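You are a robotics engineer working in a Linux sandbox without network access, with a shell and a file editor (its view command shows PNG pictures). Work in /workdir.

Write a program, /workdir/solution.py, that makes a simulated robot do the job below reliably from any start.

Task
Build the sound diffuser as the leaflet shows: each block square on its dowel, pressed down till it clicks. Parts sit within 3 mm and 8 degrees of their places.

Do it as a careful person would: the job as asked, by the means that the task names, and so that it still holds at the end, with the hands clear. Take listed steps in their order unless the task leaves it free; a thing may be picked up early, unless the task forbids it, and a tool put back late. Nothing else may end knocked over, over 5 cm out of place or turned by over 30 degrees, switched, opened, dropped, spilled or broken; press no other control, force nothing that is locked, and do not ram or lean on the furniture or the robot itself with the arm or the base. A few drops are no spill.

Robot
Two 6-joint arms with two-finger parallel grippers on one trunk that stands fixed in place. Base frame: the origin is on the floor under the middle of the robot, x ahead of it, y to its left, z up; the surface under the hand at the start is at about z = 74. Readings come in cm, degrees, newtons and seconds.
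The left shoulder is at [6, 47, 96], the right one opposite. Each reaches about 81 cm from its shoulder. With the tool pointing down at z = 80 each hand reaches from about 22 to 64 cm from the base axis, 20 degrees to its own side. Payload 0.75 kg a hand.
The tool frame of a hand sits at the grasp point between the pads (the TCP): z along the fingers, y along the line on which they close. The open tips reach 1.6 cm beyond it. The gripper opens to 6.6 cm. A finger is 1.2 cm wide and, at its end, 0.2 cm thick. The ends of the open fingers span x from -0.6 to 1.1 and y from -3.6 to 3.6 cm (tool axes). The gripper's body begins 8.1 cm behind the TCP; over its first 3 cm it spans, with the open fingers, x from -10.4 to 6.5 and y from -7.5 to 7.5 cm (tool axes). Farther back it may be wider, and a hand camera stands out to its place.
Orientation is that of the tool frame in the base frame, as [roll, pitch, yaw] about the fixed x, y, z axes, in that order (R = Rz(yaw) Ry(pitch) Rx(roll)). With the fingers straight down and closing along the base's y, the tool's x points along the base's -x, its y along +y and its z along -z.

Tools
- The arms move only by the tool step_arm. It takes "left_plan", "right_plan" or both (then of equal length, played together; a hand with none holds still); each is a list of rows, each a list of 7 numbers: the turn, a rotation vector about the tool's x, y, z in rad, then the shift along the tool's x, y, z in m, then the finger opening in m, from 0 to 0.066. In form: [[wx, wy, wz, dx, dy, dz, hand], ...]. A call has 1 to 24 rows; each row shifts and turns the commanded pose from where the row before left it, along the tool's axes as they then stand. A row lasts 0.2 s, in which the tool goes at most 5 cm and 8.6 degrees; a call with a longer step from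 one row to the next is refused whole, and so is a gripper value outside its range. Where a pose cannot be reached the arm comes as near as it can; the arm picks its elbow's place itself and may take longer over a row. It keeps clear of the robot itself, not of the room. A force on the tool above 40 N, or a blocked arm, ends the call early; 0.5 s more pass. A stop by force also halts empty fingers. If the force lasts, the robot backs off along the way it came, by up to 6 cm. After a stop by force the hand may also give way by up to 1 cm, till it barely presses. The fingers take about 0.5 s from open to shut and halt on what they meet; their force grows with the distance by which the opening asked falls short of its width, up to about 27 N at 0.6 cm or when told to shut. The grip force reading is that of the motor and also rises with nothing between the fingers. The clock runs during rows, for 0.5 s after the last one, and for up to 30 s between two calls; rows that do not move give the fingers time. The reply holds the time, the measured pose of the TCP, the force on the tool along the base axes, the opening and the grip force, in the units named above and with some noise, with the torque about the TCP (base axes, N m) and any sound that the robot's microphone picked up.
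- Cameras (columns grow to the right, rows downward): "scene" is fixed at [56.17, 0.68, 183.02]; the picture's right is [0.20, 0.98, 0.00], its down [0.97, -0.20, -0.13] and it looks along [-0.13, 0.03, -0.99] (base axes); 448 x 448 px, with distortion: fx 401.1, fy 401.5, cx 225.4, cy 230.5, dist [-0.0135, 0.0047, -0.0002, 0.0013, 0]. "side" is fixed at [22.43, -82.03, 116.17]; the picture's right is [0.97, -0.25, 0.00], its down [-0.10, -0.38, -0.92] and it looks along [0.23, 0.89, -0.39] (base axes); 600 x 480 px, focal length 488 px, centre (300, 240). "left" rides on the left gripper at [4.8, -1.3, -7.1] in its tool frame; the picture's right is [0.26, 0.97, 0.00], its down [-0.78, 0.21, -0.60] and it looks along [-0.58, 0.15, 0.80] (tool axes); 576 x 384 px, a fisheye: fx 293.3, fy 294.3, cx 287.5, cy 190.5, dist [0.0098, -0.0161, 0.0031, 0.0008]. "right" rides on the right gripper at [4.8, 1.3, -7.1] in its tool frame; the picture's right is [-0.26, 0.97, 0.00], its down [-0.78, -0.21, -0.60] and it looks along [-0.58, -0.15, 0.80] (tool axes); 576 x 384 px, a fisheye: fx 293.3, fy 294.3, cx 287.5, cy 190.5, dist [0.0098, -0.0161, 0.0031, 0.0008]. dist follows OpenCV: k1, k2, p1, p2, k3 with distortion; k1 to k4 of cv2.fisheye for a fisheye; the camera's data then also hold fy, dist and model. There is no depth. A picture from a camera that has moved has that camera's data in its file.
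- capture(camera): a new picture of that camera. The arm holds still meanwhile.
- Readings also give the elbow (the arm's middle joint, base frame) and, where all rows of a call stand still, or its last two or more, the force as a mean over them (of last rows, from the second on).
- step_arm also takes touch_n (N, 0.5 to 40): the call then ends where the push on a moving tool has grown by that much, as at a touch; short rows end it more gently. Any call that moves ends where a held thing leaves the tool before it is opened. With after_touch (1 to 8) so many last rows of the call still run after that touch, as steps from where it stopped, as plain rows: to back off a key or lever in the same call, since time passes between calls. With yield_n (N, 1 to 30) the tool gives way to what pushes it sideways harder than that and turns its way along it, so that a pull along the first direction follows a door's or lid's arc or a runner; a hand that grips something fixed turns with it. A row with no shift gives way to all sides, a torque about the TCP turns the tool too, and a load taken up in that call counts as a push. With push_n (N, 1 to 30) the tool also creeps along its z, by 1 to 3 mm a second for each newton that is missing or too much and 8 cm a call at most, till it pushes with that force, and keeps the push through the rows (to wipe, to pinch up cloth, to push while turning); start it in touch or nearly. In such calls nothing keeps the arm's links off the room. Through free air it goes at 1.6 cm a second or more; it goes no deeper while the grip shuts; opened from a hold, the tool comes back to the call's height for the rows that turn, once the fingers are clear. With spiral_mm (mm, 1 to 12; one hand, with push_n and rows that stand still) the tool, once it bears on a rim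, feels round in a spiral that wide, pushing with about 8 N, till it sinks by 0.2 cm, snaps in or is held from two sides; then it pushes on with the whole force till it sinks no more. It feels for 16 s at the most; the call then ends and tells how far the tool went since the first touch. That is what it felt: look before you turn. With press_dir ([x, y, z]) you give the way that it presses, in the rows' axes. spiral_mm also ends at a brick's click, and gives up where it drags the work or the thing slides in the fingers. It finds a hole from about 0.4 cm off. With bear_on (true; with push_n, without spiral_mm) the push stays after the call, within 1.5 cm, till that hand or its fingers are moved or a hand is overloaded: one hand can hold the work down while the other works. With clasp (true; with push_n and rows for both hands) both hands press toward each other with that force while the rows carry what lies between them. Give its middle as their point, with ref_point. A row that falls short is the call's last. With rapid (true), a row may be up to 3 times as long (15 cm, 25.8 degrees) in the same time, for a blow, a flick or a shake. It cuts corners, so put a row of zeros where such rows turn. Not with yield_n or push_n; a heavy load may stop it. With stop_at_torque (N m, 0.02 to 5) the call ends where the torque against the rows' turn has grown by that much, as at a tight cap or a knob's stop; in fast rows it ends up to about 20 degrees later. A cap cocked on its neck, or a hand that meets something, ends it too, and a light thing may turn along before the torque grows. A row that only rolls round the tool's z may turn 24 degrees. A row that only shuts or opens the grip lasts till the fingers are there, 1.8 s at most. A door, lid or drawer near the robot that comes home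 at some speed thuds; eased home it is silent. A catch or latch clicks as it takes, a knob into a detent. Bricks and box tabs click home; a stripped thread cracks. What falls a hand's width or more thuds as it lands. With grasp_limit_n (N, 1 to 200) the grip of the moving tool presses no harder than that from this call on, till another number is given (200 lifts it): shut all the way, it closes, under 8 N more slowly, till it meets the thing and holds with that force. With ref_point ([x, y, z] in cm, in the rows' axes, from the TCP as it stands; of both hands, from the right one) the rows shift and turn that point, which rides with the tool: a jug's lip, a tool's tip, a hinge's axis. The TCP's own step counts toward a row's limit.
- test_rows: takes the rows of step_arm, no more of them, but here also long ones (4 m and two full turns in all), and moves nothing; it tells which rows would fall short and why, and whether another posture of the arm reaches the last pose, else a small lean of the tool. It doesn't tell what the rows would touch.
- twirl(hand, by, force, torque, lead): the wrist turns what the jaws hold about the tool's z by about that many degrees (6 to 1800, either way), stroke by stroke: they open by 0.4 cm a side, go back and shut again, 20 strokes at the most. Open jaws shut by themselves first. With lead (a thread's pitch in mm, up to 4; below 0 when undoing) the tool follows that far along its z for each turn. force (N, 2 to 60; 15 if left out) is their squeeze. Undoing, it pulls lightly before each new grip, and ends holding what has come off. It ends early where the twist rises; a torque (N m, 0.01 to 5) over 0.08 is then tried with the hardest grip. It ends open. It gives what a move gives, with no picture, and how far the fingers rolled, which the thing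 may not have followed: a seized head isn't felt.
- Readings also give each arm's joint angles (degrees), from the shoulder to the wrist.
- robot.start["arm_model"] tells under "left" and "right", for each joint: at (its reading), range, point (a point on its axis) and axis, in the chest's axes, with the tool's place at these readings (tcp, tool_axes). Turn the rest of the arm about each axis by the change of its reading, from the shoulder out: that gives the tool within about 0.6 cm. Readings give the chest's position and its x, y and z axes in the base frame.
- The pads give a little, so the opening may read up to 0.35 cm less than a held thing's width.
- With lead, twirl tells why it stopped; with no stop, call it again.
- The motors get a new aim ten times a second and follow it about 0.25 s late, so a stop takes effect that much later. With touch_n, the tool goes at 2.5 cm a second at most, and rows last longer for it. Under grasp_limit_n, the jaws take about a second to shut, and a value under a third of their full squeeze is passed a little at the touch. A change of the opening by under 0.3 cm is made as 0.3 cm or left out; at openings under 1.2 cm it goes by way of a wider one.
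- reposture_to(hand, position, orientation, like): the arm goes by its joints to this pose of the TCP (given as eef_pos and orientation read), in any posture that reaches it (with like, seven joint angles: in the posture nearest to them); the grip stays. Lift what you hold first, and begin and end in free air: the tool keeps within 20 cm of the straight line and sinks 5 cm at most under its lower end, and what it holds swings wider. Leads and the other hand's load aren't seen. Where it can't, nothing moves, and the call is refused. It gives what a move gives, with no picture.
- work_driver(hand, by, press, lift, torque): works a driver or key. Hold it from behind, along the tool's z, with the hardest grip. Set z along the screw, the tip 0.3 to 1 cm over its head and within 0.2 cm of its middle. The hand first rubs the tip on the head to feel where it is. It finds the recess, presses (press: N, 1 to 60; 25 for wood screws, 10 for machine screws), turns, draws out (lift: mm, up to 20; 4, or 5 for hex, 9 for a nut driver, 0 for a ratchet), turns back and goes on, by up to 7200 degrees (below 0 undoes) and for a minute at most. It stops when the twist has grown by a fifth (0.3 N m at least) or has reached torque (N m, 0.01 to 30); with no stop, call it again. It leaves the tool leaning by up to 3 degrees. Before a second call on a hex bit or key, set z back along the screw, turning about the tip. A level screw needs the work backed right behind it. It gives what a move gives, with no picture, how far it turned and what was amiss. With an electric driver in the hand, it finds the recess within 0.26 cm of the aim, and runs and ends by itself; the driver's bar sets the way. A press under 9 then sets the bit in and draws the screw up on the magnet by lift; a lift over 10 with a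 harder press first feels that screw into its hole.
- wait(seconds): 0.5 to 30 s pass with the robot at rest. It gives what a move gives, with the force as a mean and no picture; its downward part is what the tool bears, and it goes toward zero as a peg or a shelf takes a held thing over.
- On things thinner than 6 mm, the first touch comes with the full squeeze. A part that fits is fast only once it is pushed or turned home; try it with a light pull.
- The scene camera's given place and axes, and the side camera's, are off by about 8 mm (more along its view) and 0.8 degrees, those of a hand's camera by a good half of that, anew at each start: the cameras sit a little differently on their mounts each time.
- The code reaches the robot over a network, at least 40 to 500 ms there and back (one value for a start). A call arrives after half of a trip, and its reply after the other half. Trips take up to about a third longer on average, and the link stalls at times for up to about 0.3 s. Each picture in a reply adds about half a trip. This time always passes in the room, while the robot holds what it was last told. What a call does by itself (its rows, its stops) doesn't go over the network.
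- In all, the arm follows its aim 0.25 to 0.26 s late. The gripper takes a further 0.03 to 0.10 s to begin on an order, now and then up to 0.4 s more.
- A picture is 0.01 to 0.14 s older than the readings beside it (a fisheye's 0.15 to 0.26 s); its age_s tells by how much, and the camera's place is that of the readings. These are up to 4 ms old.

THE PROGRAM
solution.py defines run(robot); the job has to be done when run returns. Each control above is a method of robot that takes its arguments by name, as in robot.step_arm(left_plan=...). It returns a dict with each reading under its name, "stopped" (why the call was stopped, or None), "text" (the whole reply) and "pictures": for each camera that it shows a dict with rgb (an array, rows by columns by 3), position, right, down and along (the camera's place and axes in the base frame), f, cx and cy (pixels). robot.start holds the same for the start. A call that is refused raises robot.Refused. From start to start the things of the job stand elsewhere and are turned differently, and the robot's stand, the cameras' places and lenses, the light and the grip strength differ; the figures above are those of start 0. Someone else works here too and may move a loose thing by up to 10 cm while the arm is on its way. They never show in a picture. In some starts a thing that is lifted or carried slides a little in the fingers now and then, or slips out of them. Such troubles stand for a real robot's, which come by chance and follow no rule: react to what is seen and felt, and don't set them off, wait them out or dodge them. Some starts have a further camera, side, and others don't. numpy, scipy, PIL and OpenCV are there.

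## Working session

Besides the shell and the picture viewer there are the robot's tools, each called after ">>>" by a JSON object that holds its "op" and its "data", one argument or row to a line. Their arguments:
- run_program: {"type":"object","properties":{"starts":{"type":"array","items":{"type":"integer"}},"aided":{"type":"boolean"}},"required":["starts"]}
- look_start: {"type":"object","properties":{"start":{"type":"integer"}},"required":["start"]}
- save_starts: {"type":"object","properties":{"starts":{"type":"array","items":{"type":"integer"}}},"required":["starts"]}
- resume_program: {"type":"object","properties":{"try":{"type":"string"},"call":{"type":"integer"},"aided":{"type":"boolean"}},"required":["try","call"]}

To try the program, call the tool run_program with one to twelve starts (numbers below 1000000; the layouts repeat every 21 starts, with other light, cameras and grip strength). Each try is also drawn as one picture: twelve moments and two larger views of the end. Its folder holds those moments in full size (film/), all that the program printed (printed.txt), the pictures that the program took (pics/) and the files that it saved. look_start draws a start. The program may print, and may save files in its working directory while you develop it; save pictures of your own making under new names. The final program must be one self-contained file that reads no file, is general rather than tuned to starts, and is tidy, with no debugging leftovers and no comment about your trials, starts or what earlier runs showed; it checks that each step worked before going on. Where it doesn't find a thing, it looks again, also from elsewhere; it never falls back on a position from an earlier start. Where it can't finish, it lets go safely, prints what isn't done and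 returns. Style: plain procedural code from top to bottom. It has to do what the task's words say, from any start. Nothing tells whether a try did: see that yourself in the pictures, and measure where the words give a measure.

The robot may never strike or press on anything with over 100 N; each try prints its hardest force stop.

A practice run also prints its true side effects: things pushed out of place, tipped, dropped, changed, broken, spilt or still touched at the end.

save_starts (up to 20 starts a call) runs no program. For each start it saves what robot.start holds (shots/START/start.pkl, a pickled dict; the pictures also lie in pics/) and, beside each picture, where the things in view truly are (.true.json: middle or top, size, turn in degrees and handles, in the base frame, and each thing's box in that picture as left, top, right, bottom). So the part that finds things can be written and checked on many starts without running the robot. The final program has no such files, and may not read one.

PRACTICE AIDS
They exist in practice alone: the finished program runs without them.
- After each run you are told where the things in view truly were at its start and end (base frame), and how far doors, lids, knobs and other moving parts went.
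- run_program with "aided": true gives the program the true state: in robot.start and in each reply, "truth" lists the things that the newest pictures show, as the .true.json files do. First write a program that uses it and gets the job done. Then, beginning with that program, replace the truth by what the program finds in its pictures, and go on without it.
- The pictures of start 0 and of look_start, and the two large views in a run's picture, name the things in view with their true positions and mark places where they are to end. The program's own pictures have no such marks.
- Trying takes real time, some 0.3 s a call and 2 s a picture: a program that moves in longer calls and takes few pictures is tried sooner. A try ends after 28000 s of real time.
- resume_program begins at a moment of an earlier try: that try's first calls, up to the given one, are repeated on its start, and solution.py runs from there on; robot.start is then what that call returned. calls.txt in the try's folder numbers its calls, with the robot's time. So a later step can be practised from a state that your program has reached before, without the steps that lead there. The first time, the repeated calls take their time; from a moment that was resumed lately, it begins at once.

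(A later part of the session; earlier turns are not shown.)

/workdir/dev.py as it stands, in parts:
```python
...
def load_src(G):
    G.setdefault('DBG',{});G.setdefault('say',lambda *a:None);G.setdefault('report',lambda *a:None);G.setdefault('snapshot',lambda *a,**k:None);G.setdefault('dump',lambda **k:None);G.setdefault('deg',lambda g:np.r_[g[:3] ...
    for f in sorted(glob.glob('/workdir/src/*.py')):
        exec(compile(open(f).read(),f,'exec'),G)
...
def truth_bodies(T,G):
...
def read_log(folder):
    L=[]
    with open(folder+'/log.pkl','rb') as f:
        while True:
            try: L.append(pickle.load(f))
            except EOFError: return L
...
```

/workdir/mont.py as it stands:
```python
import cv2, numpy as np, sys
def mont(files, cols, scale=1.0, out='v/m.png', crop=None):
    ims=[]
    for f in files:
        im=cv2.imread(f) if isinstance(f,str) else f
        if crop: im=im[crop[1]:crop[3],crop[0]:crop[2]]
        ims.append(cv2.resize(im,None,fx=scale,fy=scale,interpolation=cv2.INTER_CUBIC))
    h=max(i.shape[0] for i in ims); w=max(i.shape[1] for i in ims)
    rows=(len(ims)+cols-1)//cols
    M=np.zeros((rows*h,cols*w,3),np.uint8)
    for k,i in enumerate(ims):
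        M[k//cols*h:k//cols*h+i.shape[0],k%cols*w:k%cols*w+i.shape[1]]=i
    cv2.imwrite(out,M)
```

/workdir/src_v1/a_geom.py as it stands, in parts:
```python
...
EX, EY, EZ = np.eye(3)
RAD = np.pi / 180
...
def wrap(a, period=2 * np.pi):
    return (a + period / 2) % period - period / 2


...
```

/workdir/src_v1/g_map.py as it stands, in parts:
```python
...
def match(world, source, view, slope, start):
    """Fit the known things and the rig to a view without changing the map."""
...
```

View /workdir/v/a.png

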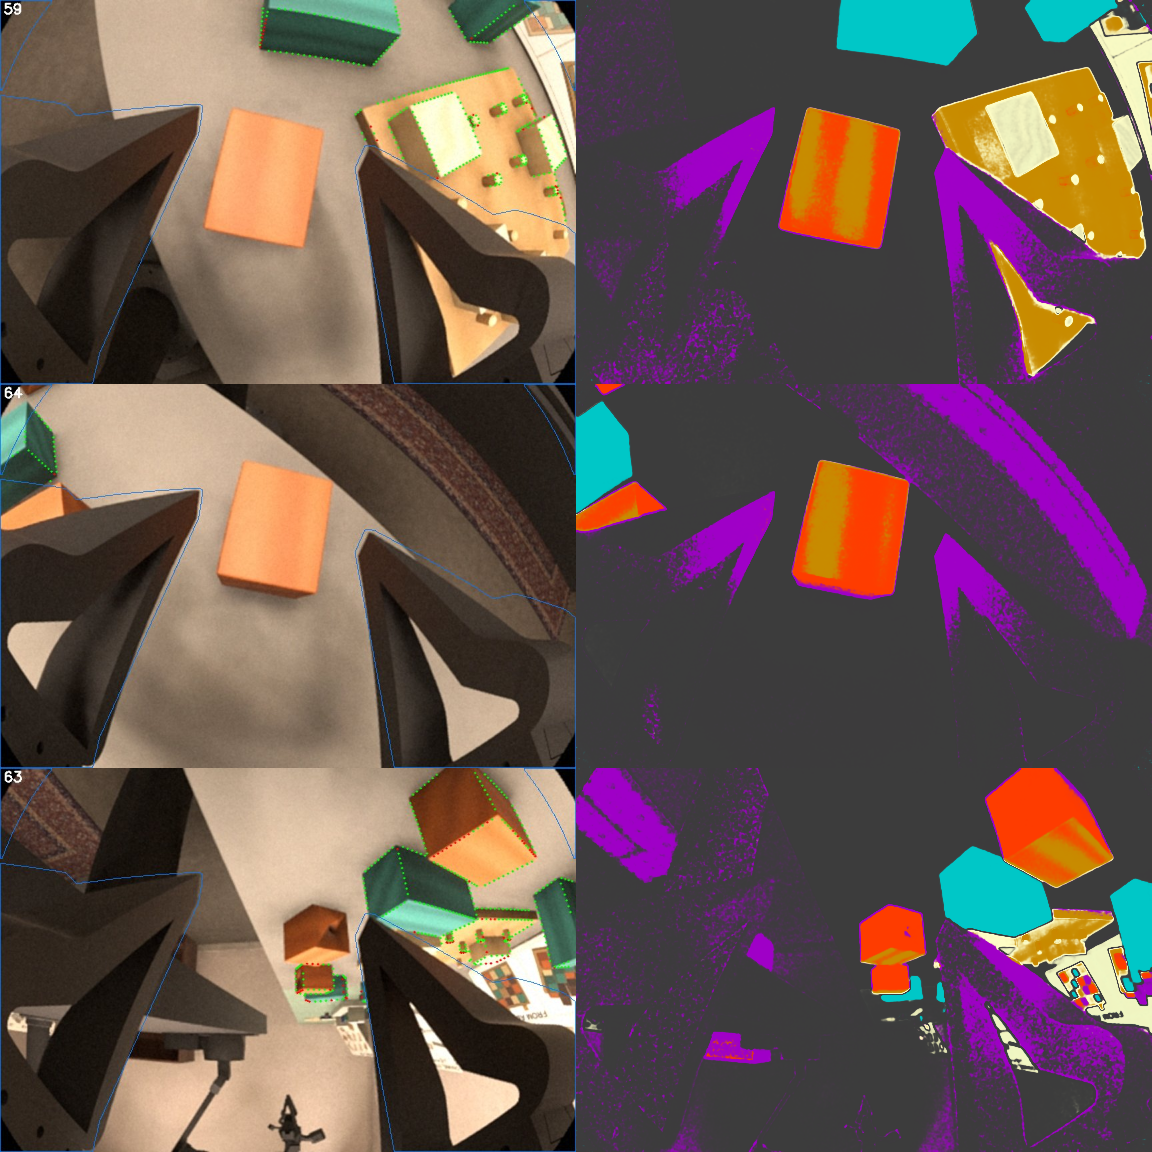

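```bash
cd /workdir; cat > t25.py <<'E'
# perception error of held block vs board at line-ups, grouped per insertion
from dev import *
import sys,re
load_src(globals())
allr=[]
for F in sys.argv[1:]:
    L=[l for l in read_log(F) if l['what']=='look'];out=open(F+'/out.txt').read()
    res={};n=None
    for line in out.split('\n'):
        m=re.match(r'\s+\[(\d+)\]',line)
        if m: n=int(m.group(1))
        m=re.match(r'\s+level 1.3 foot \[(.*?)\]',line)
        if m: res[n]=float(m.group(1).split()[2])<9.5
    groups=[];last=-9
    for l in L:
        a=l['arm']
        if not a.get('held') or l['n'] not in res or not l['truth']: continue
        H=l['rig']@a['held']['hold'];B=l['things'][0]['T']
        tb=[t for t in l['truth'] if 'board' in t['name']];th=[t for t in l['truth'] if t['name'].startswith(a['held']['kind'])]
        if not(tb and th): continue
        tb=truth_bodies(tb,globals())[0]['T'];rel=(H-B)[:3,3];t=min(th,key=lambda t:np.linalg.norm(t['centre']-tb[:3,3]-rel))
        dy=wrap(np.arctan2(B[1,0],B[0,0])-np.arctan2(tb[1,0],tb[0,0]))
        e=(rel-(t['centre']-tb[:3,3]))*10
        y=l['rig'][:3,1];ax=np.array([np.cross(y,-EZ),y,EZ])
        row=np.r_[ax@e,res[l['n']],np.degrees(np.arcsin(l['rig'][2,0])),a['held']['half'][2]*2]
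        key=(a['name'],a['held']['number'])
        if not groups or groups[-1][0]!=key: groups.append((key,[],l['n']))
        groups[-1][1].append(row);allr.append(row)
    print(F[9:],' '.join('%s%s@%d[%.1f %.1f|%d]%s'%(k[0][0].upper(),'cotb'[int(r[0][5]/2.5)-1],n,*np.mean(r,0)[:2],r[0][4],''.join('+' if x[3] else '-' for x in r)) for k,r,n in groups))
A=np.array(allr);print('mean',A.mean(0),'std',A.std(0),len(A))
E
python3 t25.py runs/013_*
```

```text
start100 Lc@22[-0.5 0.5|-22]+ Rc@28[0.4 0.1|1]-----+ Rc@41[1.0 0.1|0]-+ Lc@49[0.7 -0.4|0]+ Lo@58[-0.4 0.2|-43]+ Lo@64[-0.4 -0.5|-54]+ Lo@70[-0.6 -0.3|-54]-+ Ro@80[-0.2 0.1|-53]+ Rt@92[-0.7 0.8|-64]+ Lt@107[-0.8 1.0|-12]-+ Rt@127[0.9 0.0|-56]------+ Rt@166[-0.9 0.2|-44]+ Lb@178[-1.1 0.9|-43]-+ Lb@188[-0.9 0.2|-43]+
start101 Lc@15[-0.7 -0.5|-35]+ Rc@26[-0.9 -0.0|-11]--+ Rc@37[-0.3 -0.1|-11]+ Lc@46[-0.5 -1.0|0]+ Ro@52[-0.6 -0.5|-52]+ Lo@58[0.6 -0.9|54]+ Ro@64[0.3 0.1|53]----+ Lo@86[-0.1 -0.3|-44]+ Lt@96[-0.0 0.7|-64]+ Rt@105[0.1 1.3|54]+ Lt@121[-0.7 -0.5|-42]+ Rt@140[-0.6 0.8|-46]+ Lb@156[-1.6 0.7|-44]+ Rb@172[-0.7 -0.6|-55]+ Lb@188[0.3 0.8|-43]+
start102 Lc@16[0.8 -0.0|-12]+ Rc@25[-0.9 -0.9|-34]-----+ Lc@46[0.2 -1.2|0]+ Lc@57[1.2 -0.1|1]----+ Lo@73[-1.0 0.2|-45]+ Ro@84[0.2 0.4|34]+ Lo@90[0.1 0.7|44]+ Lo@103[0.2 0.6|-43]-+ Lt@119[-0.8 -0.0|-45]+ Lt@132[-0.5 0.9|0]--+ Lt@143[0.5 0.2|64]+ Lt@160[-0.9 -0.5|-46]+ Lb@180[-1.4 0.2|-45]+ Lb@195[-2.2 -0.6|45]--+ Lb@210[0.2 -0.6|-44]+
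start103 Lc@16[-0.5 -0.4|-11]+ Lc@24[-1.3 0.2|0]+ Lc@30[-0.8 -0.6|-21]+ Lc@42[-0.0 0.7|0]+ Lo@58[-1.3 0.7|-24]--+ Lo@79[-1.5 1.2|-44]--+ Lo@94[-0.6 0.2|-44]+ Lo@110[0.1 -0.3|-44]+ Lt@120[-1.9 0.0|-53]+ Lt@130[1.6 -0.0|-65]+ Lt@144[0.3 -0.5|-12]+ Lt@173[0.2 0.1|-1]+ Lb@184[-1.5 -0.1|-42]-+ Lb@196[0.7 0.1|-55]+ Lb@206[0.7 -1.5|-63]---+
start104 Rc@16[-0.8 -0.8|-43]---+ Lc@27[1.0 0.7|0]+ Rc@34[-0.1 -0.6|0]+ Rc@40[-0.4 -0.5|0]+ Lo@47[-1.8 0.2|-46]+ Ro@59[-0.4 0.6|-53]--+ Ro@74[-0.5 -0.1|-43]+ Ro@88[-0.1 1.2|-55]+ Lt@100[-0.5 0.2|-54]--+ Rt@114[-1.3 0.5|-47]----+ Rt@143[-0.2 -0.1|-53]+ Rt@157[0.0 -1.2|-54]+ Lb@170[-1.1 0.0|-43]+ Rb@185[-0.4 -0.3|-43]----+ Lb@219[-0.3 0.6|28]+
start105 Rc@14[-0.6 -0.5|-23]---+ Lc@26[-0.1 0.1|-21]----+ Rc@41[-0.5 0.0|-10]+ Lc@52[-1.1 0.0|-24]+ Lo@61[-1.2 0.6|-44]+ Lo@67[0.1 0.2|-65]+ Lo@82[-0.4 -0.3|-43]+ Lo@95[-0.9 0.5|-43]+ Rt@111[0.1 0.3|44]-------+ Lt@135[-0.4 0.2|-44]+ Rt@151[-0.5 -0.1|-43]+ Lt@164[0.8 1.2|-45]---+ Rb@201[0.1 0.3|-44]----+ Lb@235[-0.8 -0.5|-12]+ Rb@252[0.5 0.3|-55]+
start106 Rc@20[-0.4 0.0|-11]+ Lc@27[-0.5 0.7|1]---+ Rc@38[-0.3 0.2|0]-+ Rc@45[-0.3 0.1|0]+ Lo@60[-0.8 -0.5|-44]+ Lo@66[-1.4 0.2|-55]------+ Ro@91[-0.8 -0.1|-46]+ Lo@107[-0.0 -1.0|33]+ Lt@118[-1.1 0.7|54]+ Rt@133[0.3 -0.0|-44]-+ Rt@149[-1.2 0.5|-45]+ Rt@169[0.7 1.0|-41]+ Lb@181[-0.8 -0.4|-41]+ Rb@201[0.4 1.4|-44]+ Rb@217[-1.1 0.0|-44]+
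start107 Lc@16[-1.0 -0.1|-24]-+ Lc@25[-1.6 0.3|-22]----+ Rc@39[-0.0 0.1|23]----+ Lc@60[-1.3 -0.2|-22]+ Lo@68[-2.0 0.7|-43]+ Ro@80[-0.4 0.3|-44]---+ Lo@96[-1.2 0.1|36]+ Lo@109[-0.4 0.5|-44]-+ Lt@120[-0.4 -0.0|-41]+ Lt@134[-1.0 0.7|-11]---+ Lt@152[-0.3 -0.5|-12]-+ Lt@162[-0.3 0.3|-64]+ Lb@174[0.6 0.1|35]-+ Lb@192[-0.4 -0.3|-44]+ Lb@208[-0.2 -0.2|-45]+
start108 Lc@15[-0.4 0.5|-22]+ Rc@22[0.2 -0.4|-10]+ Rc@28[-2.4 0.7|-24]+ Lc@35[-1.6 -0.0|-34]-+ Lo@68[-1.7 1.3|-43]+ Ro@91[-0.0 -0.1|0]-+ Lo@103[-1.1 1.1|-43]+ Ro@115[-0.8 -0.3|54]+ Rt@131[-0.9 0.5|-10]+ Lt@139[0.9 -0.6|54]+ Lt@152[-0.3 1.0|-40]+ Rt@166[1.1 1.1|-45]-+ Rb@184[-0.6 -0.2|-43]+ Lb@200[0.4 -0.2|-43]+ Lb@218[0.1 0.4|-44]+
start109 Lc@23[-0.7 0.3|-22]+ Lc@29[-0.6 -0.6|-22]+ Rc@38[1.3 -0.3|-23]--+ Lc@55[0.5 0.9|1]+ Lo@129[-1.1 0.5|-44]---+ Ro@142[0.6 -0.8|-44]+
mean [ -0.36   0.11   0.15   0.55 -22.88   5.66] std [ 0.96  0.63  0.59  0.5  32.03  2.71] 256
```

```bash
cd /workdir; cat > t26.py <<'E'
import re,sys,numpy as np
np.set_printoptions(precision=2,suppress=True,linewidth=200)
V=lambda s:np.array(s.split(),float)
R=[];nl=0;looks=0
for F in sys.argv[1:]:
    for line in open(F+'/out.txt'):
        m=re.match(r'\s+line up \[(.*?)\] read \[(.*?)\] seen \[(.*?)\] turn \[(.*?)\] \[(.*?)\]',line)
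        if m: off,rd,seen,turn,f0=map(V,m.groups());looks+=1
        m=re.match(r'\s+level ([\d.]+) foot \[(.*?)\] \[(.*?)\]',line)
        if m:
            lv=float(m.group(1));foot=V(m.group(2));R.append(np.r_[lv,seen[:2]+off[:2]*10,foot,V(m.group(3)),off[:2]*10])
R=np.array(R);print(len(R),'looks',looks)
for lv in (1.3,2.5,5.,7.5):
    A=R[R[:,0]==lv];ok=A[:,5]<lv*10-3.5;d=np.hypot(*(A[:,3:5]-A[:,1:3]).T)
    print(lv,len(A),'ok',ok.mean().round(2),'drift ok',np.percentile(d[ok],[50,90]),'z ok',np.percentile(A[ok,5]-lv*10,[5,50,95]),'fz ok',np.percentile(A[ok,8],[5,50,95]))
    if (~ok).any(): print('    fail: drift',np.percentile(d[~ok],[10,50,90]),'z',np.percentile(A[~ok,5]-lv*10,[5,25,50,75,95]),'fz',np.percentile(A[~ok,8],[5,25,50,75,95]),'final lateral',np.percentile(np.hypot(*A[~ok,3:5].T),[10,50,90]))
A=R[R[:,0]==1.3];A=A[A[:,5]>9.5];print(np.c_[np.hypot(*A[:,1:3].T),np.hypot(*A[:,3:5].T),A[:,5],A[:,8]][np.argsort(A[:,5])][::3].round(1).tolist())
E
python3 t26.py runs/013_*; grep -h "press" runs/013_*/out.txt | awk '{print $2, $NF}' | sort | uniq -c
```

```text
411 looks 719
1.3 256 ok 0.55 drift ok [1.23 1.98] z ok [-7.73 -5.92 -4.27] fz ok [0.49 1.3  2.5 ]
    fail: drift [1.27 2.68 4.13] z [-2.13 -1.09 -0.49  0.04  1.51] fz [ 1.4   3.68  5.6   7.72 11.6 ] final lateral [1.23 2.48 4.18]
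2.5 82 ok 0.95 drift ok [1.04 2.03] z ok [-8.69 -6.54 -4.62] fz ok [-0.04  1.1   2.01]
    fail: drift [2.94 3.18 3.6 ] z [-2.16 -0.51  0.37  0.93  1.83] fz [ 0.34  0.88  4.25  8.55 11.31] final lateral [2.78 3.48 3.78]
5.0 73 ok 0.92 drift ok [1.2  2.02] z ok [-8.15 -6.3  -4.38] fz ok [-0.1   0.9   1.97]
    fail: drift [0.87 2.01 3.85] z [-2.73 -2.49 -2.21 11.88 18.58] fz [ 0.83  0.95  1.3  21.52 28.2 ] final lateral [1.28 2.39 7.99]
      8 12 0
     53 14 0
     58 14 1
     12 20 0
     49 20 1
      1 26 1
    111 8 0
     29 8 1/workdir/t26.py:15: RuntimeWarning: Mean of empty slice.
  print(lv,len(A),'ok',ok.mean().round(2),'drift ok',np.percentile(d[ok],[50,90]),'z ok',np.percentile(A[ok,5]-lv*10,[5,50,95]),'fz ok',np.percentile(A[ok,8],[5,50,95]))
numpy/_core/_methods.py:144: RuntimeWarning: invalid value encountered in scalar divide
  ret = ret.dtype.type(ret / rcount)
Traceback (most recent call last):
  File "/workdir/t26.py", line 15, in <module>
    print(lv,len(A),'ok',ok.mean().round(2),'drift ok',np.percentile(d[ok],[50,90]),'z ok',np.percentile(A[ok,5]-lv*10,[5,50,95]),'fz ok',np.percentile(A[ok,8],[5,50,95]))
                                                       ~~~~~~~~~~~~~^^^^^^^^^^^^^^^
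IndexError: index -1 is out of bounds for axis 0 with size 0
```

```bash
cd /workdir; cat > t27.py <<'E'
from dev import *
import sys
load_src(globals())
F=sys.argv[1];L=read_log(F);a,b=map(int,sys.argv[2:4]);n=0;prev=None
for l in L:
    if l['what']=='look':
        n=l['n']
        if a<=n<=b and l['source']!='scene' and prev is not None: print('   look',n,'creep',(l['arm']['q']-prev)/RAD);prev=l['arm']['q']
    if l['what']=='follow':
        cmd=l['goal']-l['droop']+l['friction']*l['side']
        if a<=n<=b and prev is not None: print(l['n'],'L' if l['learn'] else '-','want',(l['goal']-prev)/RAD,'got',(l['q']-prev)/RAD,'q-cmd',(l['q']-cmd)/RAD)
        prev=l['q']
E
python3 t27.py runs/013_start105 107 118
```

```text
   look 107 creep [ 0.   -0.01  0.11  0.14 -0.03 -0.15]
1 L want [-0.16  0.35 -0.3   0.18  0.14 -0.21] got [-0.1   0.1  -0.15  0.63  0.09 -0.35] q-cmd [ 0.1  -0.6   0.55 -0.37  0.06  0.15]
1 L want [-0.07  0.26 -0.17 -0.4   0.05  0.08] got [-0.13  0.4  -0.49 -0.51  0.54  0.35] q-cmd [ 0.01 -0.34  0.15 -0.37  0.57  0.04]
   look 108 creep [ 0.04 -0.03  0.14  0.15 -0.1  -0.13]
4 - want [ 0.02  0.9   0.61  0.67 -1.37 -1.27] got [-0.06  0.81  0.57  0.96 -1.28 -1.58] q-cmd [-0.19 -0.5  -0.42 -0.32  0.71 -0.1 ]
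3 L want [ 0.25  0.74  1.43  0.91 -1.69 -1.44] got [ 0.21  0.7   1.29  1.06 -1.74 -1.5 ] q-cmd [-0.26 -0.45 -0.52 -0.47  0.57  0.16]
1 L want [ 0.05  0.04  0.14 -0.15  0.05  0.06] got [-0.    0.1   0.21  0.08  0.18 -0.07] q-cmd [-0.28 -0.24 -0.39 -0.04  0.2  -0.38]
1 L want [ 0.05 -0.06 -0.07 -0.23 -0.11  0.13] got [ 0.01 -0.02 -0.23 -0.3  -0.17 -0.03] q-cmd [-0.28  1.85  0.11 -0.21  0.54 -0.41]
   look 109 creep [ 0.03 -0.05  0.21  0.22 -0.17 -0.19]
4 - want [-0.    0.82  0.95  1.41 -1.42 -1.65] got [-0.    0.82  0.61  1.09 -0.95 -1.49] q-cmd [-0.09 -0.43 -0.76 -0.81  1.04  0.28]
   look 110 creep [-0.01  0.01  0.07  0.14  0.02 -0.13]
1 L want [-0.05  0.07  0.11  0.26 -0.27 -0.43] got [-0.04  0.18 -0.18 -0.15  0.11  0.12] q-cmd [ 0.06 -0.32 -0.71 -0.89  0.94  0.67]
1 L want [-0.01 -0.11  0.28  0.4  -0.36 -0.53] got [-0.01 -0.08  0.87  0.69 -0.89 -0.9 ] q-cmd [-0.06  1.84  0.02 -0.4   0.24  0.05]
1 L want [-0.   -0.04 -0.58 -0.29  0.51  0.35] got [-0.03  0.07 -0.92 -0.74  0.9   1.  ] q-cmd [-0.13  1.62  0.04 -0.68  0.37  0.38]
   look 111 creep [ 0.04 -0.07  0.19  0.16 -0.19 -0.12]
3 - want [-0.06  1.28 -0.07  1.16 -0.73 -1.78] got [-0.14  0.88 -0.24  1.3  -0.44 -1.57] q-cmd [-0.03 -0.82  0.03 -0.57  0.91  0.68]
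2 - want [ 0.08 -0.86  0.01 -1.08  0.63  1.14] got [ 0.06 -0.6   0.06 -0.75  0.48  0.77] q-cmd [-0.26  2.08 -0.01 -0.14  0.04 -0.29]
   look 112 creep [ 0.01 -0.02  0.1   0.21  0.01 -0.18]
3 - want [-0.08  0.93  0.55  1.62 -1.15 -1.98] got [-0.12  0.6   0.29  1.65 -0.94 -1.77] q-cmd [ 0.   -0.75 -0.65 -0.67  0.84  0.67]
2 - want [ 0.04 -0.92  0.17 -1.01  0.67  1.18] got [ 0.04 -0.62  0.45 -0.79  0.7   0.88] q-cmd [-0.21  2.12 -0.11 -0.24  0.22 -0.22]
1 L want [ 0.08 -0.51  0.32 -0.01 -0.29  0.05] got [ 0.03 -0.06  0.07  0.11 -0.11 -0.2 ] q-cmd [-0.28  2.27 -0.64 -0.44  0.81 -0.16]
1 L want [ 0.05 -0.45  0.25 -0.11 -0.19  0.22] got [ 0.02 -0.02 -0.06 -0.07  0.02  0.03] q-cmd [-0.25  2.49 -0.83 -0.42  0.93 -0.11]
1 L want [ 0.03 -0.43  0.31 -0.05 -0.21  0.19] got [ 0.01 -0.49  0.55  0.05 -0.46 -0.06] q-cmd [-0.2   2.23 -0.44 -0.35  0.58 -0.28]
   look 113 creep [-0.    0.08 -0.09  0.09  0.06 -0.06]
3 - want [-0.06  0.81  0.98  2.01 -1.34 -2.15] got [-0.07  0.16  1.06  2.06 -1.41 -1.85] q-cmd [ 0.03 -0.76 -0.47 -0.64  0.63  0.6 ]
1 - want [ 0.01 -0.64 -0.18 -1.08  0.97  1.16] got [-0.02 -0.34 -0.69 -1.36  1.52  1.77] q-cmd [-0.16  2.56 -0.43 -0.72  0.79  0.45]
   look 114 creep [ 0.03 -0.    0.1   0.17 -0.07 -0.16]
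4 - want [ 0.08  0.62  1.37  1.68 -1.95 -2.32] got [ 0.08  0.1   1.16  1.71 -1.71 -1.95] q-cmd [-0.24 -0.64 -0.77 -0.66  0.94  0.67]
1 - want [ 0.   -0.78  0.17 -1.09  0.6   1.1 ] got [ 0.01 -0.77 -0.04 -1.45  0.64  1.67] q-cmd [-0.09  2.27 -0.77 -0.8   0.28  0.42]
7 - want [ 0.   -4.3  -1.72 -4.12  4.11  6.06] got [-0.05 -4.36 -1.51 -3.94  4.29  5.88] q-cmd [-0.15  2.2   0.3  -0.26  0.42 -0.33]
2 L want [-0.05  0.89 -0.28  0.52 -0.55 -0.95] got [-0.01  0.61 -0.15  0.61 -0.55 -1.22] q-cmd [ 0.07 -0.4   0.22 -0.61  0.7   0.02]
   look 115 creep [ 0.01 -0.07  0.22  0.17 -0.08 -0.14]
1 L want [-0.1   0.73 -0.04  0.52 -0.35 -0.56] got [-0.04  0.58 -0.23  0.78 -0.41 -0.57] q-cmd [ 0.11 -0.4  -0.13 -0.38  0.63  0.14]
1 L want [-0.11  0.45 -0.02 -0.18  0.03 -0.15] got [-0.08  0.33 -0.04 -0.    0.03 -0.14] q-cmd [ 0.11 -0.45 -0.05 -0.14  0.33  0.16]
1 L want [-0.04  0.12  0.02 -0.17  0.   -0.01] got [-0.05  0.01  0.1  -0.09 -0.11 -0.03] q-cmd [ 0.05 -0.51 -0.24 -0.13  0.33 -0.03]
   look 116 creep [ 0.03  0.07 -0.    0.18 -0.01 -0.12]
4 - want [-0.03  1.06  0.41  0.9  -0.9  -1.47] got [-0.07  1.02  0.44  0.79 -0.73 -1.65] q-cmd [ 0.   -0.49 -0.47 -0.52  0.84 -0.03]
2 L want [ 0.08  1.06  0.64  1.26 -1.31 -1.48] got [ 0.12  0.79  1.09  1.33 -1.59 -1.62] q-cmd [-0.17 -0.73 -0.05 -0.35  0.39  0.01]
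   look 117 creep [ 0.04 -0.03  0.12  0.07 -0.08 -0.05]
4 - want [-0.1   1.44 -0.28  1.06 -0.58 -1.31] got [-0.09  1.34 -0.05  0.77 -0.91 -1.37] q-cmd [ 0.1  -0.7   0.56 -0.68  0.19  0.02]
1 L want [-0.01  0.1  -0.24  0.3   0.33  0.06] got [-0.03  0.28 -0.32 -0.02  0.54  0.44] q-cmd [-0.06 -0.42  0.24 -0.7   0.32  0.07]
1 L want [ 0.03 -0.18  0.06  0.32 -0.16 -0.32] got [-0.01  0.03 -0.06  0.15  0.13 -0.02] q-cmd [-0.16  2.19 -0.41 -0.72  0.89  0.38]
1 L want [ 0.03 -0.2   0.11  0.17 -0.29 -0.3 ] got [ 0.07 -0.09  0.07 -0.06 -0.16  0.03] q-cmd [-0.11  2.21 -0.34 -0.87  0.87  0.57]
   look 118 creep [ 0.06  0.03  0.04  0.14 -0.06 -0.11]
1 L want [-0.06 -0.22  0.27  0.3  -0.36 -0.7 ] got [-0.06 -0.16  0.19  0.76 -0.65 -0.87] q-cmd [ 0.1   2.22 -0.4  -0.3   0.52  0.24]
1 L want [-0.   -0.07  0.09 -0.46  0.26  0.13] got [ 0.02 -0.16  0.18 -0.23  0.14  0.24] q-cmd [-0.03  2.1  -0.27 -0.02  0.15 -0.03]
1 L want [-0.02  0.09 -0.08 -0.25  0.13 -0.08] got [-0.02  0.08 -0.24 -0.76  0.38  0.05] q-cmd [ 0.01 -0.37  0.07 -0.64  0.46  0.49]
```

```bash
cd /workdir; F=runs/013_start100; n=$(grep -n "FETCH (2, 0)" $F/out.txt | tail -1 | cut -d: -f1); sed -n "$n,$((n+42))p" $F/out.txt | grep -v "held 0.0" | sed 's/np.float64//g'| cut -c1-200; python3 -c "
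from mont import mont
mont(['runs/013_start100/k%03d.jpg'%i for i in (197,199,200,202)],2,0.8,'v/a.png')"
```

```text
  FETCH (2, 0) brown [ 54.52 -23.15  76.  ] [-0.99 -0.17  0.  ] cost 3.0 right grip [-0.75  0.    4.4 ] [ 0.57 -0.   -0.82] [ 0.82 -0.    0.57] clock 884.4
      travel left [ 26.  50. 105.] k 2 len 65 risk 0.0 fault 0.00 goal [ -8.05 -31.02 121.4   -0.06  89.97  -5.32]
      travel right [ 50.18 -23.89  81.2 ] k 2 len 77 risk 0.5 fault 0.00 goal [  36.99   30.71  120.91 -137.98   33.66  154.62]
      [191] right known 16 right 2 vague [] wrong [] sup 149/153
    hover miss [ 1.5  0.4 -0.  -0.5 -0.4 -0.1] moved [-0.4 -0.4 -0.  -0.  -0.  -0.3] True
    grip miss [ 0.6 -2.5 -1.5 -0.1 -0.3 -0.5] [-1.9 -1.7  2.9]
      [192] right known 15 right 2 vague [] wrong [] sup 18/23
    hold change [-0.9  3.1  1.2 -0.2  1.3 -0.2] True ((59.0, 55.0), 1898.0, 13.0) width 3.92
    station 0 [42.11  8.33 80.2 ] cost 1.4 seat [ inf 1.35  inf  inf]
      travel right [42.11  7.55 95.97] k 2 len 74 risk 0.7 fault 0.00 goal [ 51.15  49.01  39.12  20.13  68.34 133.94]
      [193] right known 15 right 9 vague [] wrong [] sup 196/213
    hold change [ 0.6  0.1 -0.4 -0.2  0.7  0.3] True ((61.0, 53.0), 1925.0, 13.0) width 3.92
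        held 0.7 62.0 40.0 1899.0 6.0
        held 1.4 53.0 18.0 1520.0 8.0
        held None 147.0 138.0 1925.0 10.0
      [194] right known 15 right 9 vague [1] wrong [] sup 213/244
    hold change [ -5.3  -0.5  -4.8   0.4 -10.9   0.5] True ((147.0, 138.0), 1925.0, 10.0) width 3.92
    line up [-0.08  0.08  5.5 ] read [-0.53  9.95 16.85] seen [-1.12 -7.43 17.74] turn [9.2 0.3 0.4] [ 0.7  6.  18.2]
        held 0.7 141.0 81.0 1966.0 0.0
        held 1.4 131.0 41.0 1645.0 0.0
        held None 150.0 134.0 2259.0 1.0
      [195] right known 15 right 7 vague [] wrong [] sup 203/217
    hold change [ -3.5   0.   -6.6  -0.8 -10.8   0.8] True ((150.0, 134.0), 2259.0, 1.0) width 3.95
    line up [-0.08  0.08  5.5 ] read [-0.96  7.2  16.71] seen [ 0.3  -8.63 18.63] turn [9.1 0.6 1.8] [ 0.3  6.9 21.5]
        held 0.7 151.0 53.0 2233.0 0.0
        held 1.4 135.0 39.0 1708.0 3.0
        held None 160.0 57.0 3010.0 69.0
      [196] right known 15 right 5 vague [2, 6, 12] wrong [] sup 160/228
    hold change [0. 0. 0. 0. 0. 0.] False ((160.0, 57.0), 3010.0, 69.0) width 3.98
    line up [-0.08  0.08  5.5 ] read [ 1.41  5.77 16.64] seen [ 1.96  4.1  15.91] turn [-1.6 -0.1  0.6] [ 3.6  8.4 26.9]
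        held 0.7 147.0 45.0 2124.0 0.0
        held 1.4 134.0 37.0 1668.0 0.0
        held None 160.0 59.0 3046.0 57.0
      [197] right known 15 right 5 vague [2, 6, 7, 12] wrong [] sup 158/226
    hold change [0. 0. 0. 0. 0. 0.] False ((160.0, 59.0), 3046.0, 57.0) width 3.98
    line up [-0.08  0.08  5.5 ] read [ 2.42  4.39 15.49] seen [ 3.26  3.44 15.12] turn [-1.3  0.5  0.6] [ 4.6 10.7 28.7]
    level 5.0 foot [ 2.64  8.53 69.26] [ 1.6  7.7 28.2]
```

View /workdir/v/a.png

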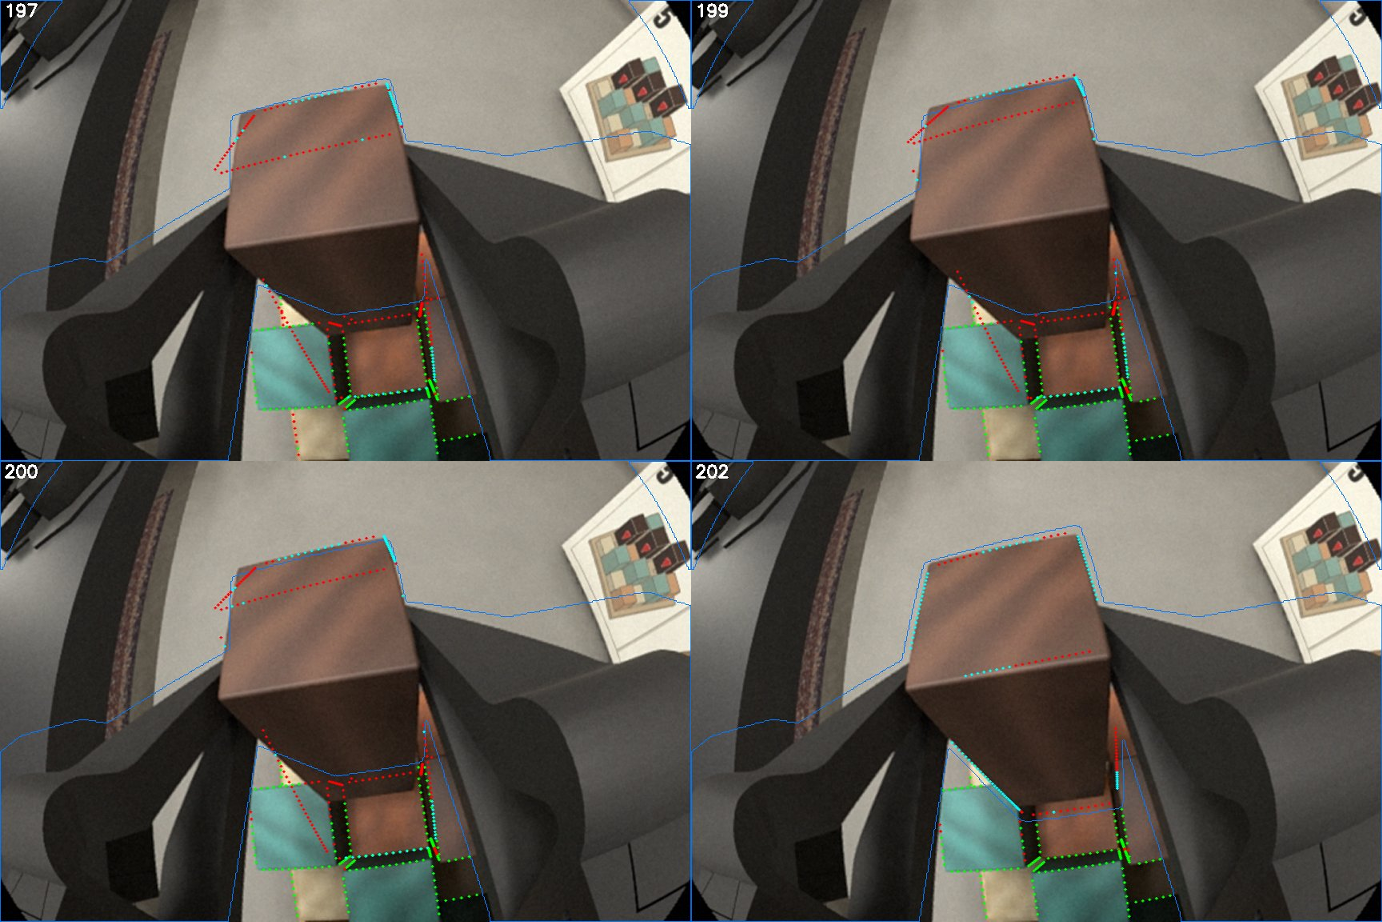

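```bash
cd /workdir; ls; wc -l src/*.py; cat build.py dbg.py
```

```text
armerr.pkl
build.py
colours.npy
dbg.py
dev.py
e2.py
e3.py
e4.py
e5.py
e6.py
e7.py
eaid.py
ebase.py
ev.py
fitted.pkl
mont.py
pics
runs
shots
solution.py
src
src_v1
start0
t1.py
t10.py
t11.py
t12.py
t13.py
t14.py
t15.py
t16.py
t17.py
t18.py
t2.py
t20.py
t21.py
t22.py
t23.py
t24.py
t25.py
t26.py
t27.py
t3.py
t4.py
t5.py
t6.py
t7.py
t8.py
t9.py
v
   96 src/a_geom.py
  127 src/b_kin.py
  103 src/c_model.py
  347 src/d_vision.py
  138 src/e_motion.py
  200 src/f_find.py
  270 src/g_map.py
  241 src/h_plan.py
  413 src/i_job.py
 1935 total
import sys,glob
args=sys.argv[1:];final='--final' in args
text=''.join(open(f).read() for f in sorted(glob.glob('/workdir/src/*.py')))
if final: text=''.join(l for l in text.splitlines(True) if not l.rstrip().endswith('#dbg'))
else: text+='\n\n'+open('/workdir/dbg.py').read()
for f in args:
    if not f.startswith('--'): text+='\n\n'+open(f).read()
open('/workdir/solution.py','w').write(text)
compile(text,'solution.py','exec')
import pickle, time, os
np.set_printoptions(precision=2,suppress=True,linewidth=250,legacy='1.25')
DBG={'out':None,'log':[],'t0':time.time(),'n':0}
def say(*a):
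    if DBG['out'] is None: DBG['out']=open('out.txt','w')
    print(' '.join(str(x) for x in a).replace('array',''),file=DBG['out']);DBG['out'].flush()
def dump(**k):
    with open('log.pkl','ab') as f: pickle.dump(k,f)
def deg(g): return np.r_[g[:3]*10,g[3:]/RAD].round(1)
def report(world,source,result):
    view=result['view'];n=DBG['n'];DBG['n']+=1;s=1.5
    im=cv2.resize(view['pic']['rgb'][...,::-1],None,fx=s,fy=s,interpolation=cv2.INTER_CUBIC)
    for k in cv2.findContours(view['mask'],cv2.RETR_LIST,cv2.CHAIN_APPROX_NONE)[0]: cv2.polylines(im,[np.int32((k+.5)*s)],True,(255,120,0),1)
    for e,col in ((view.get('edges'),(0,255,0)),(view.get('held',[None]*4)[3],(255,255,0))):
        if e:
            for uv,g,ok in zip(*e): cv2.circle(im,tuple(np.int32(((uv+.5)*s-.5)*16)),18,col if ok else (0,0,255),-1,cv2.LINE_AA,4)
    cv2.putText(im,str(n),(5,20),0,.7,(255,255,255),2);cv2.imwrite('k%03d.jpg'%n,im,[1,85])
    t=view.get('tally');msg=''
    if t: msg='sup %d/%d'%(t[1][:,1].sum(),t[1][:,0].sum())
    say('      [%d] %s known %d right %d vague %s wrong %s %s'%(n,source['name'],len(known(world)),len(result['right']),result['vague'],result['wrong'],msg))
    cp=lambda d:{k:v for k,v in d.items() if k!='robot'}
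    dump(what='look',n=n,source=source['name'],rig=view['rig'],mount=view['mount'],truth=DBG.get('truth'),things=[cp(t) for t in world['things']],arm=cp(source),leaflet=world['leaflet'])
def snapshot(world,source=None,pic=None,what='before'):
    import zlib
    w={k:v for k,v in world.items() if k not in('robot','ground','arms','busy')}
    w['arms']=[{k:v for k,v in a.items() if k!='robot'} for a in world['arms']]
    w['ground']=zlib.compress(np.int8(world['ground']*30).tobytes(),1);w['busy']=world['busy'] and world['busy']['name']
    dump(what=what,n=DBG['n'],world=w,source=source and source['name'],pic=pic and {k:v for k,v in pic.items() if k!='rgb'},clock=DBG.get('clock'))
```

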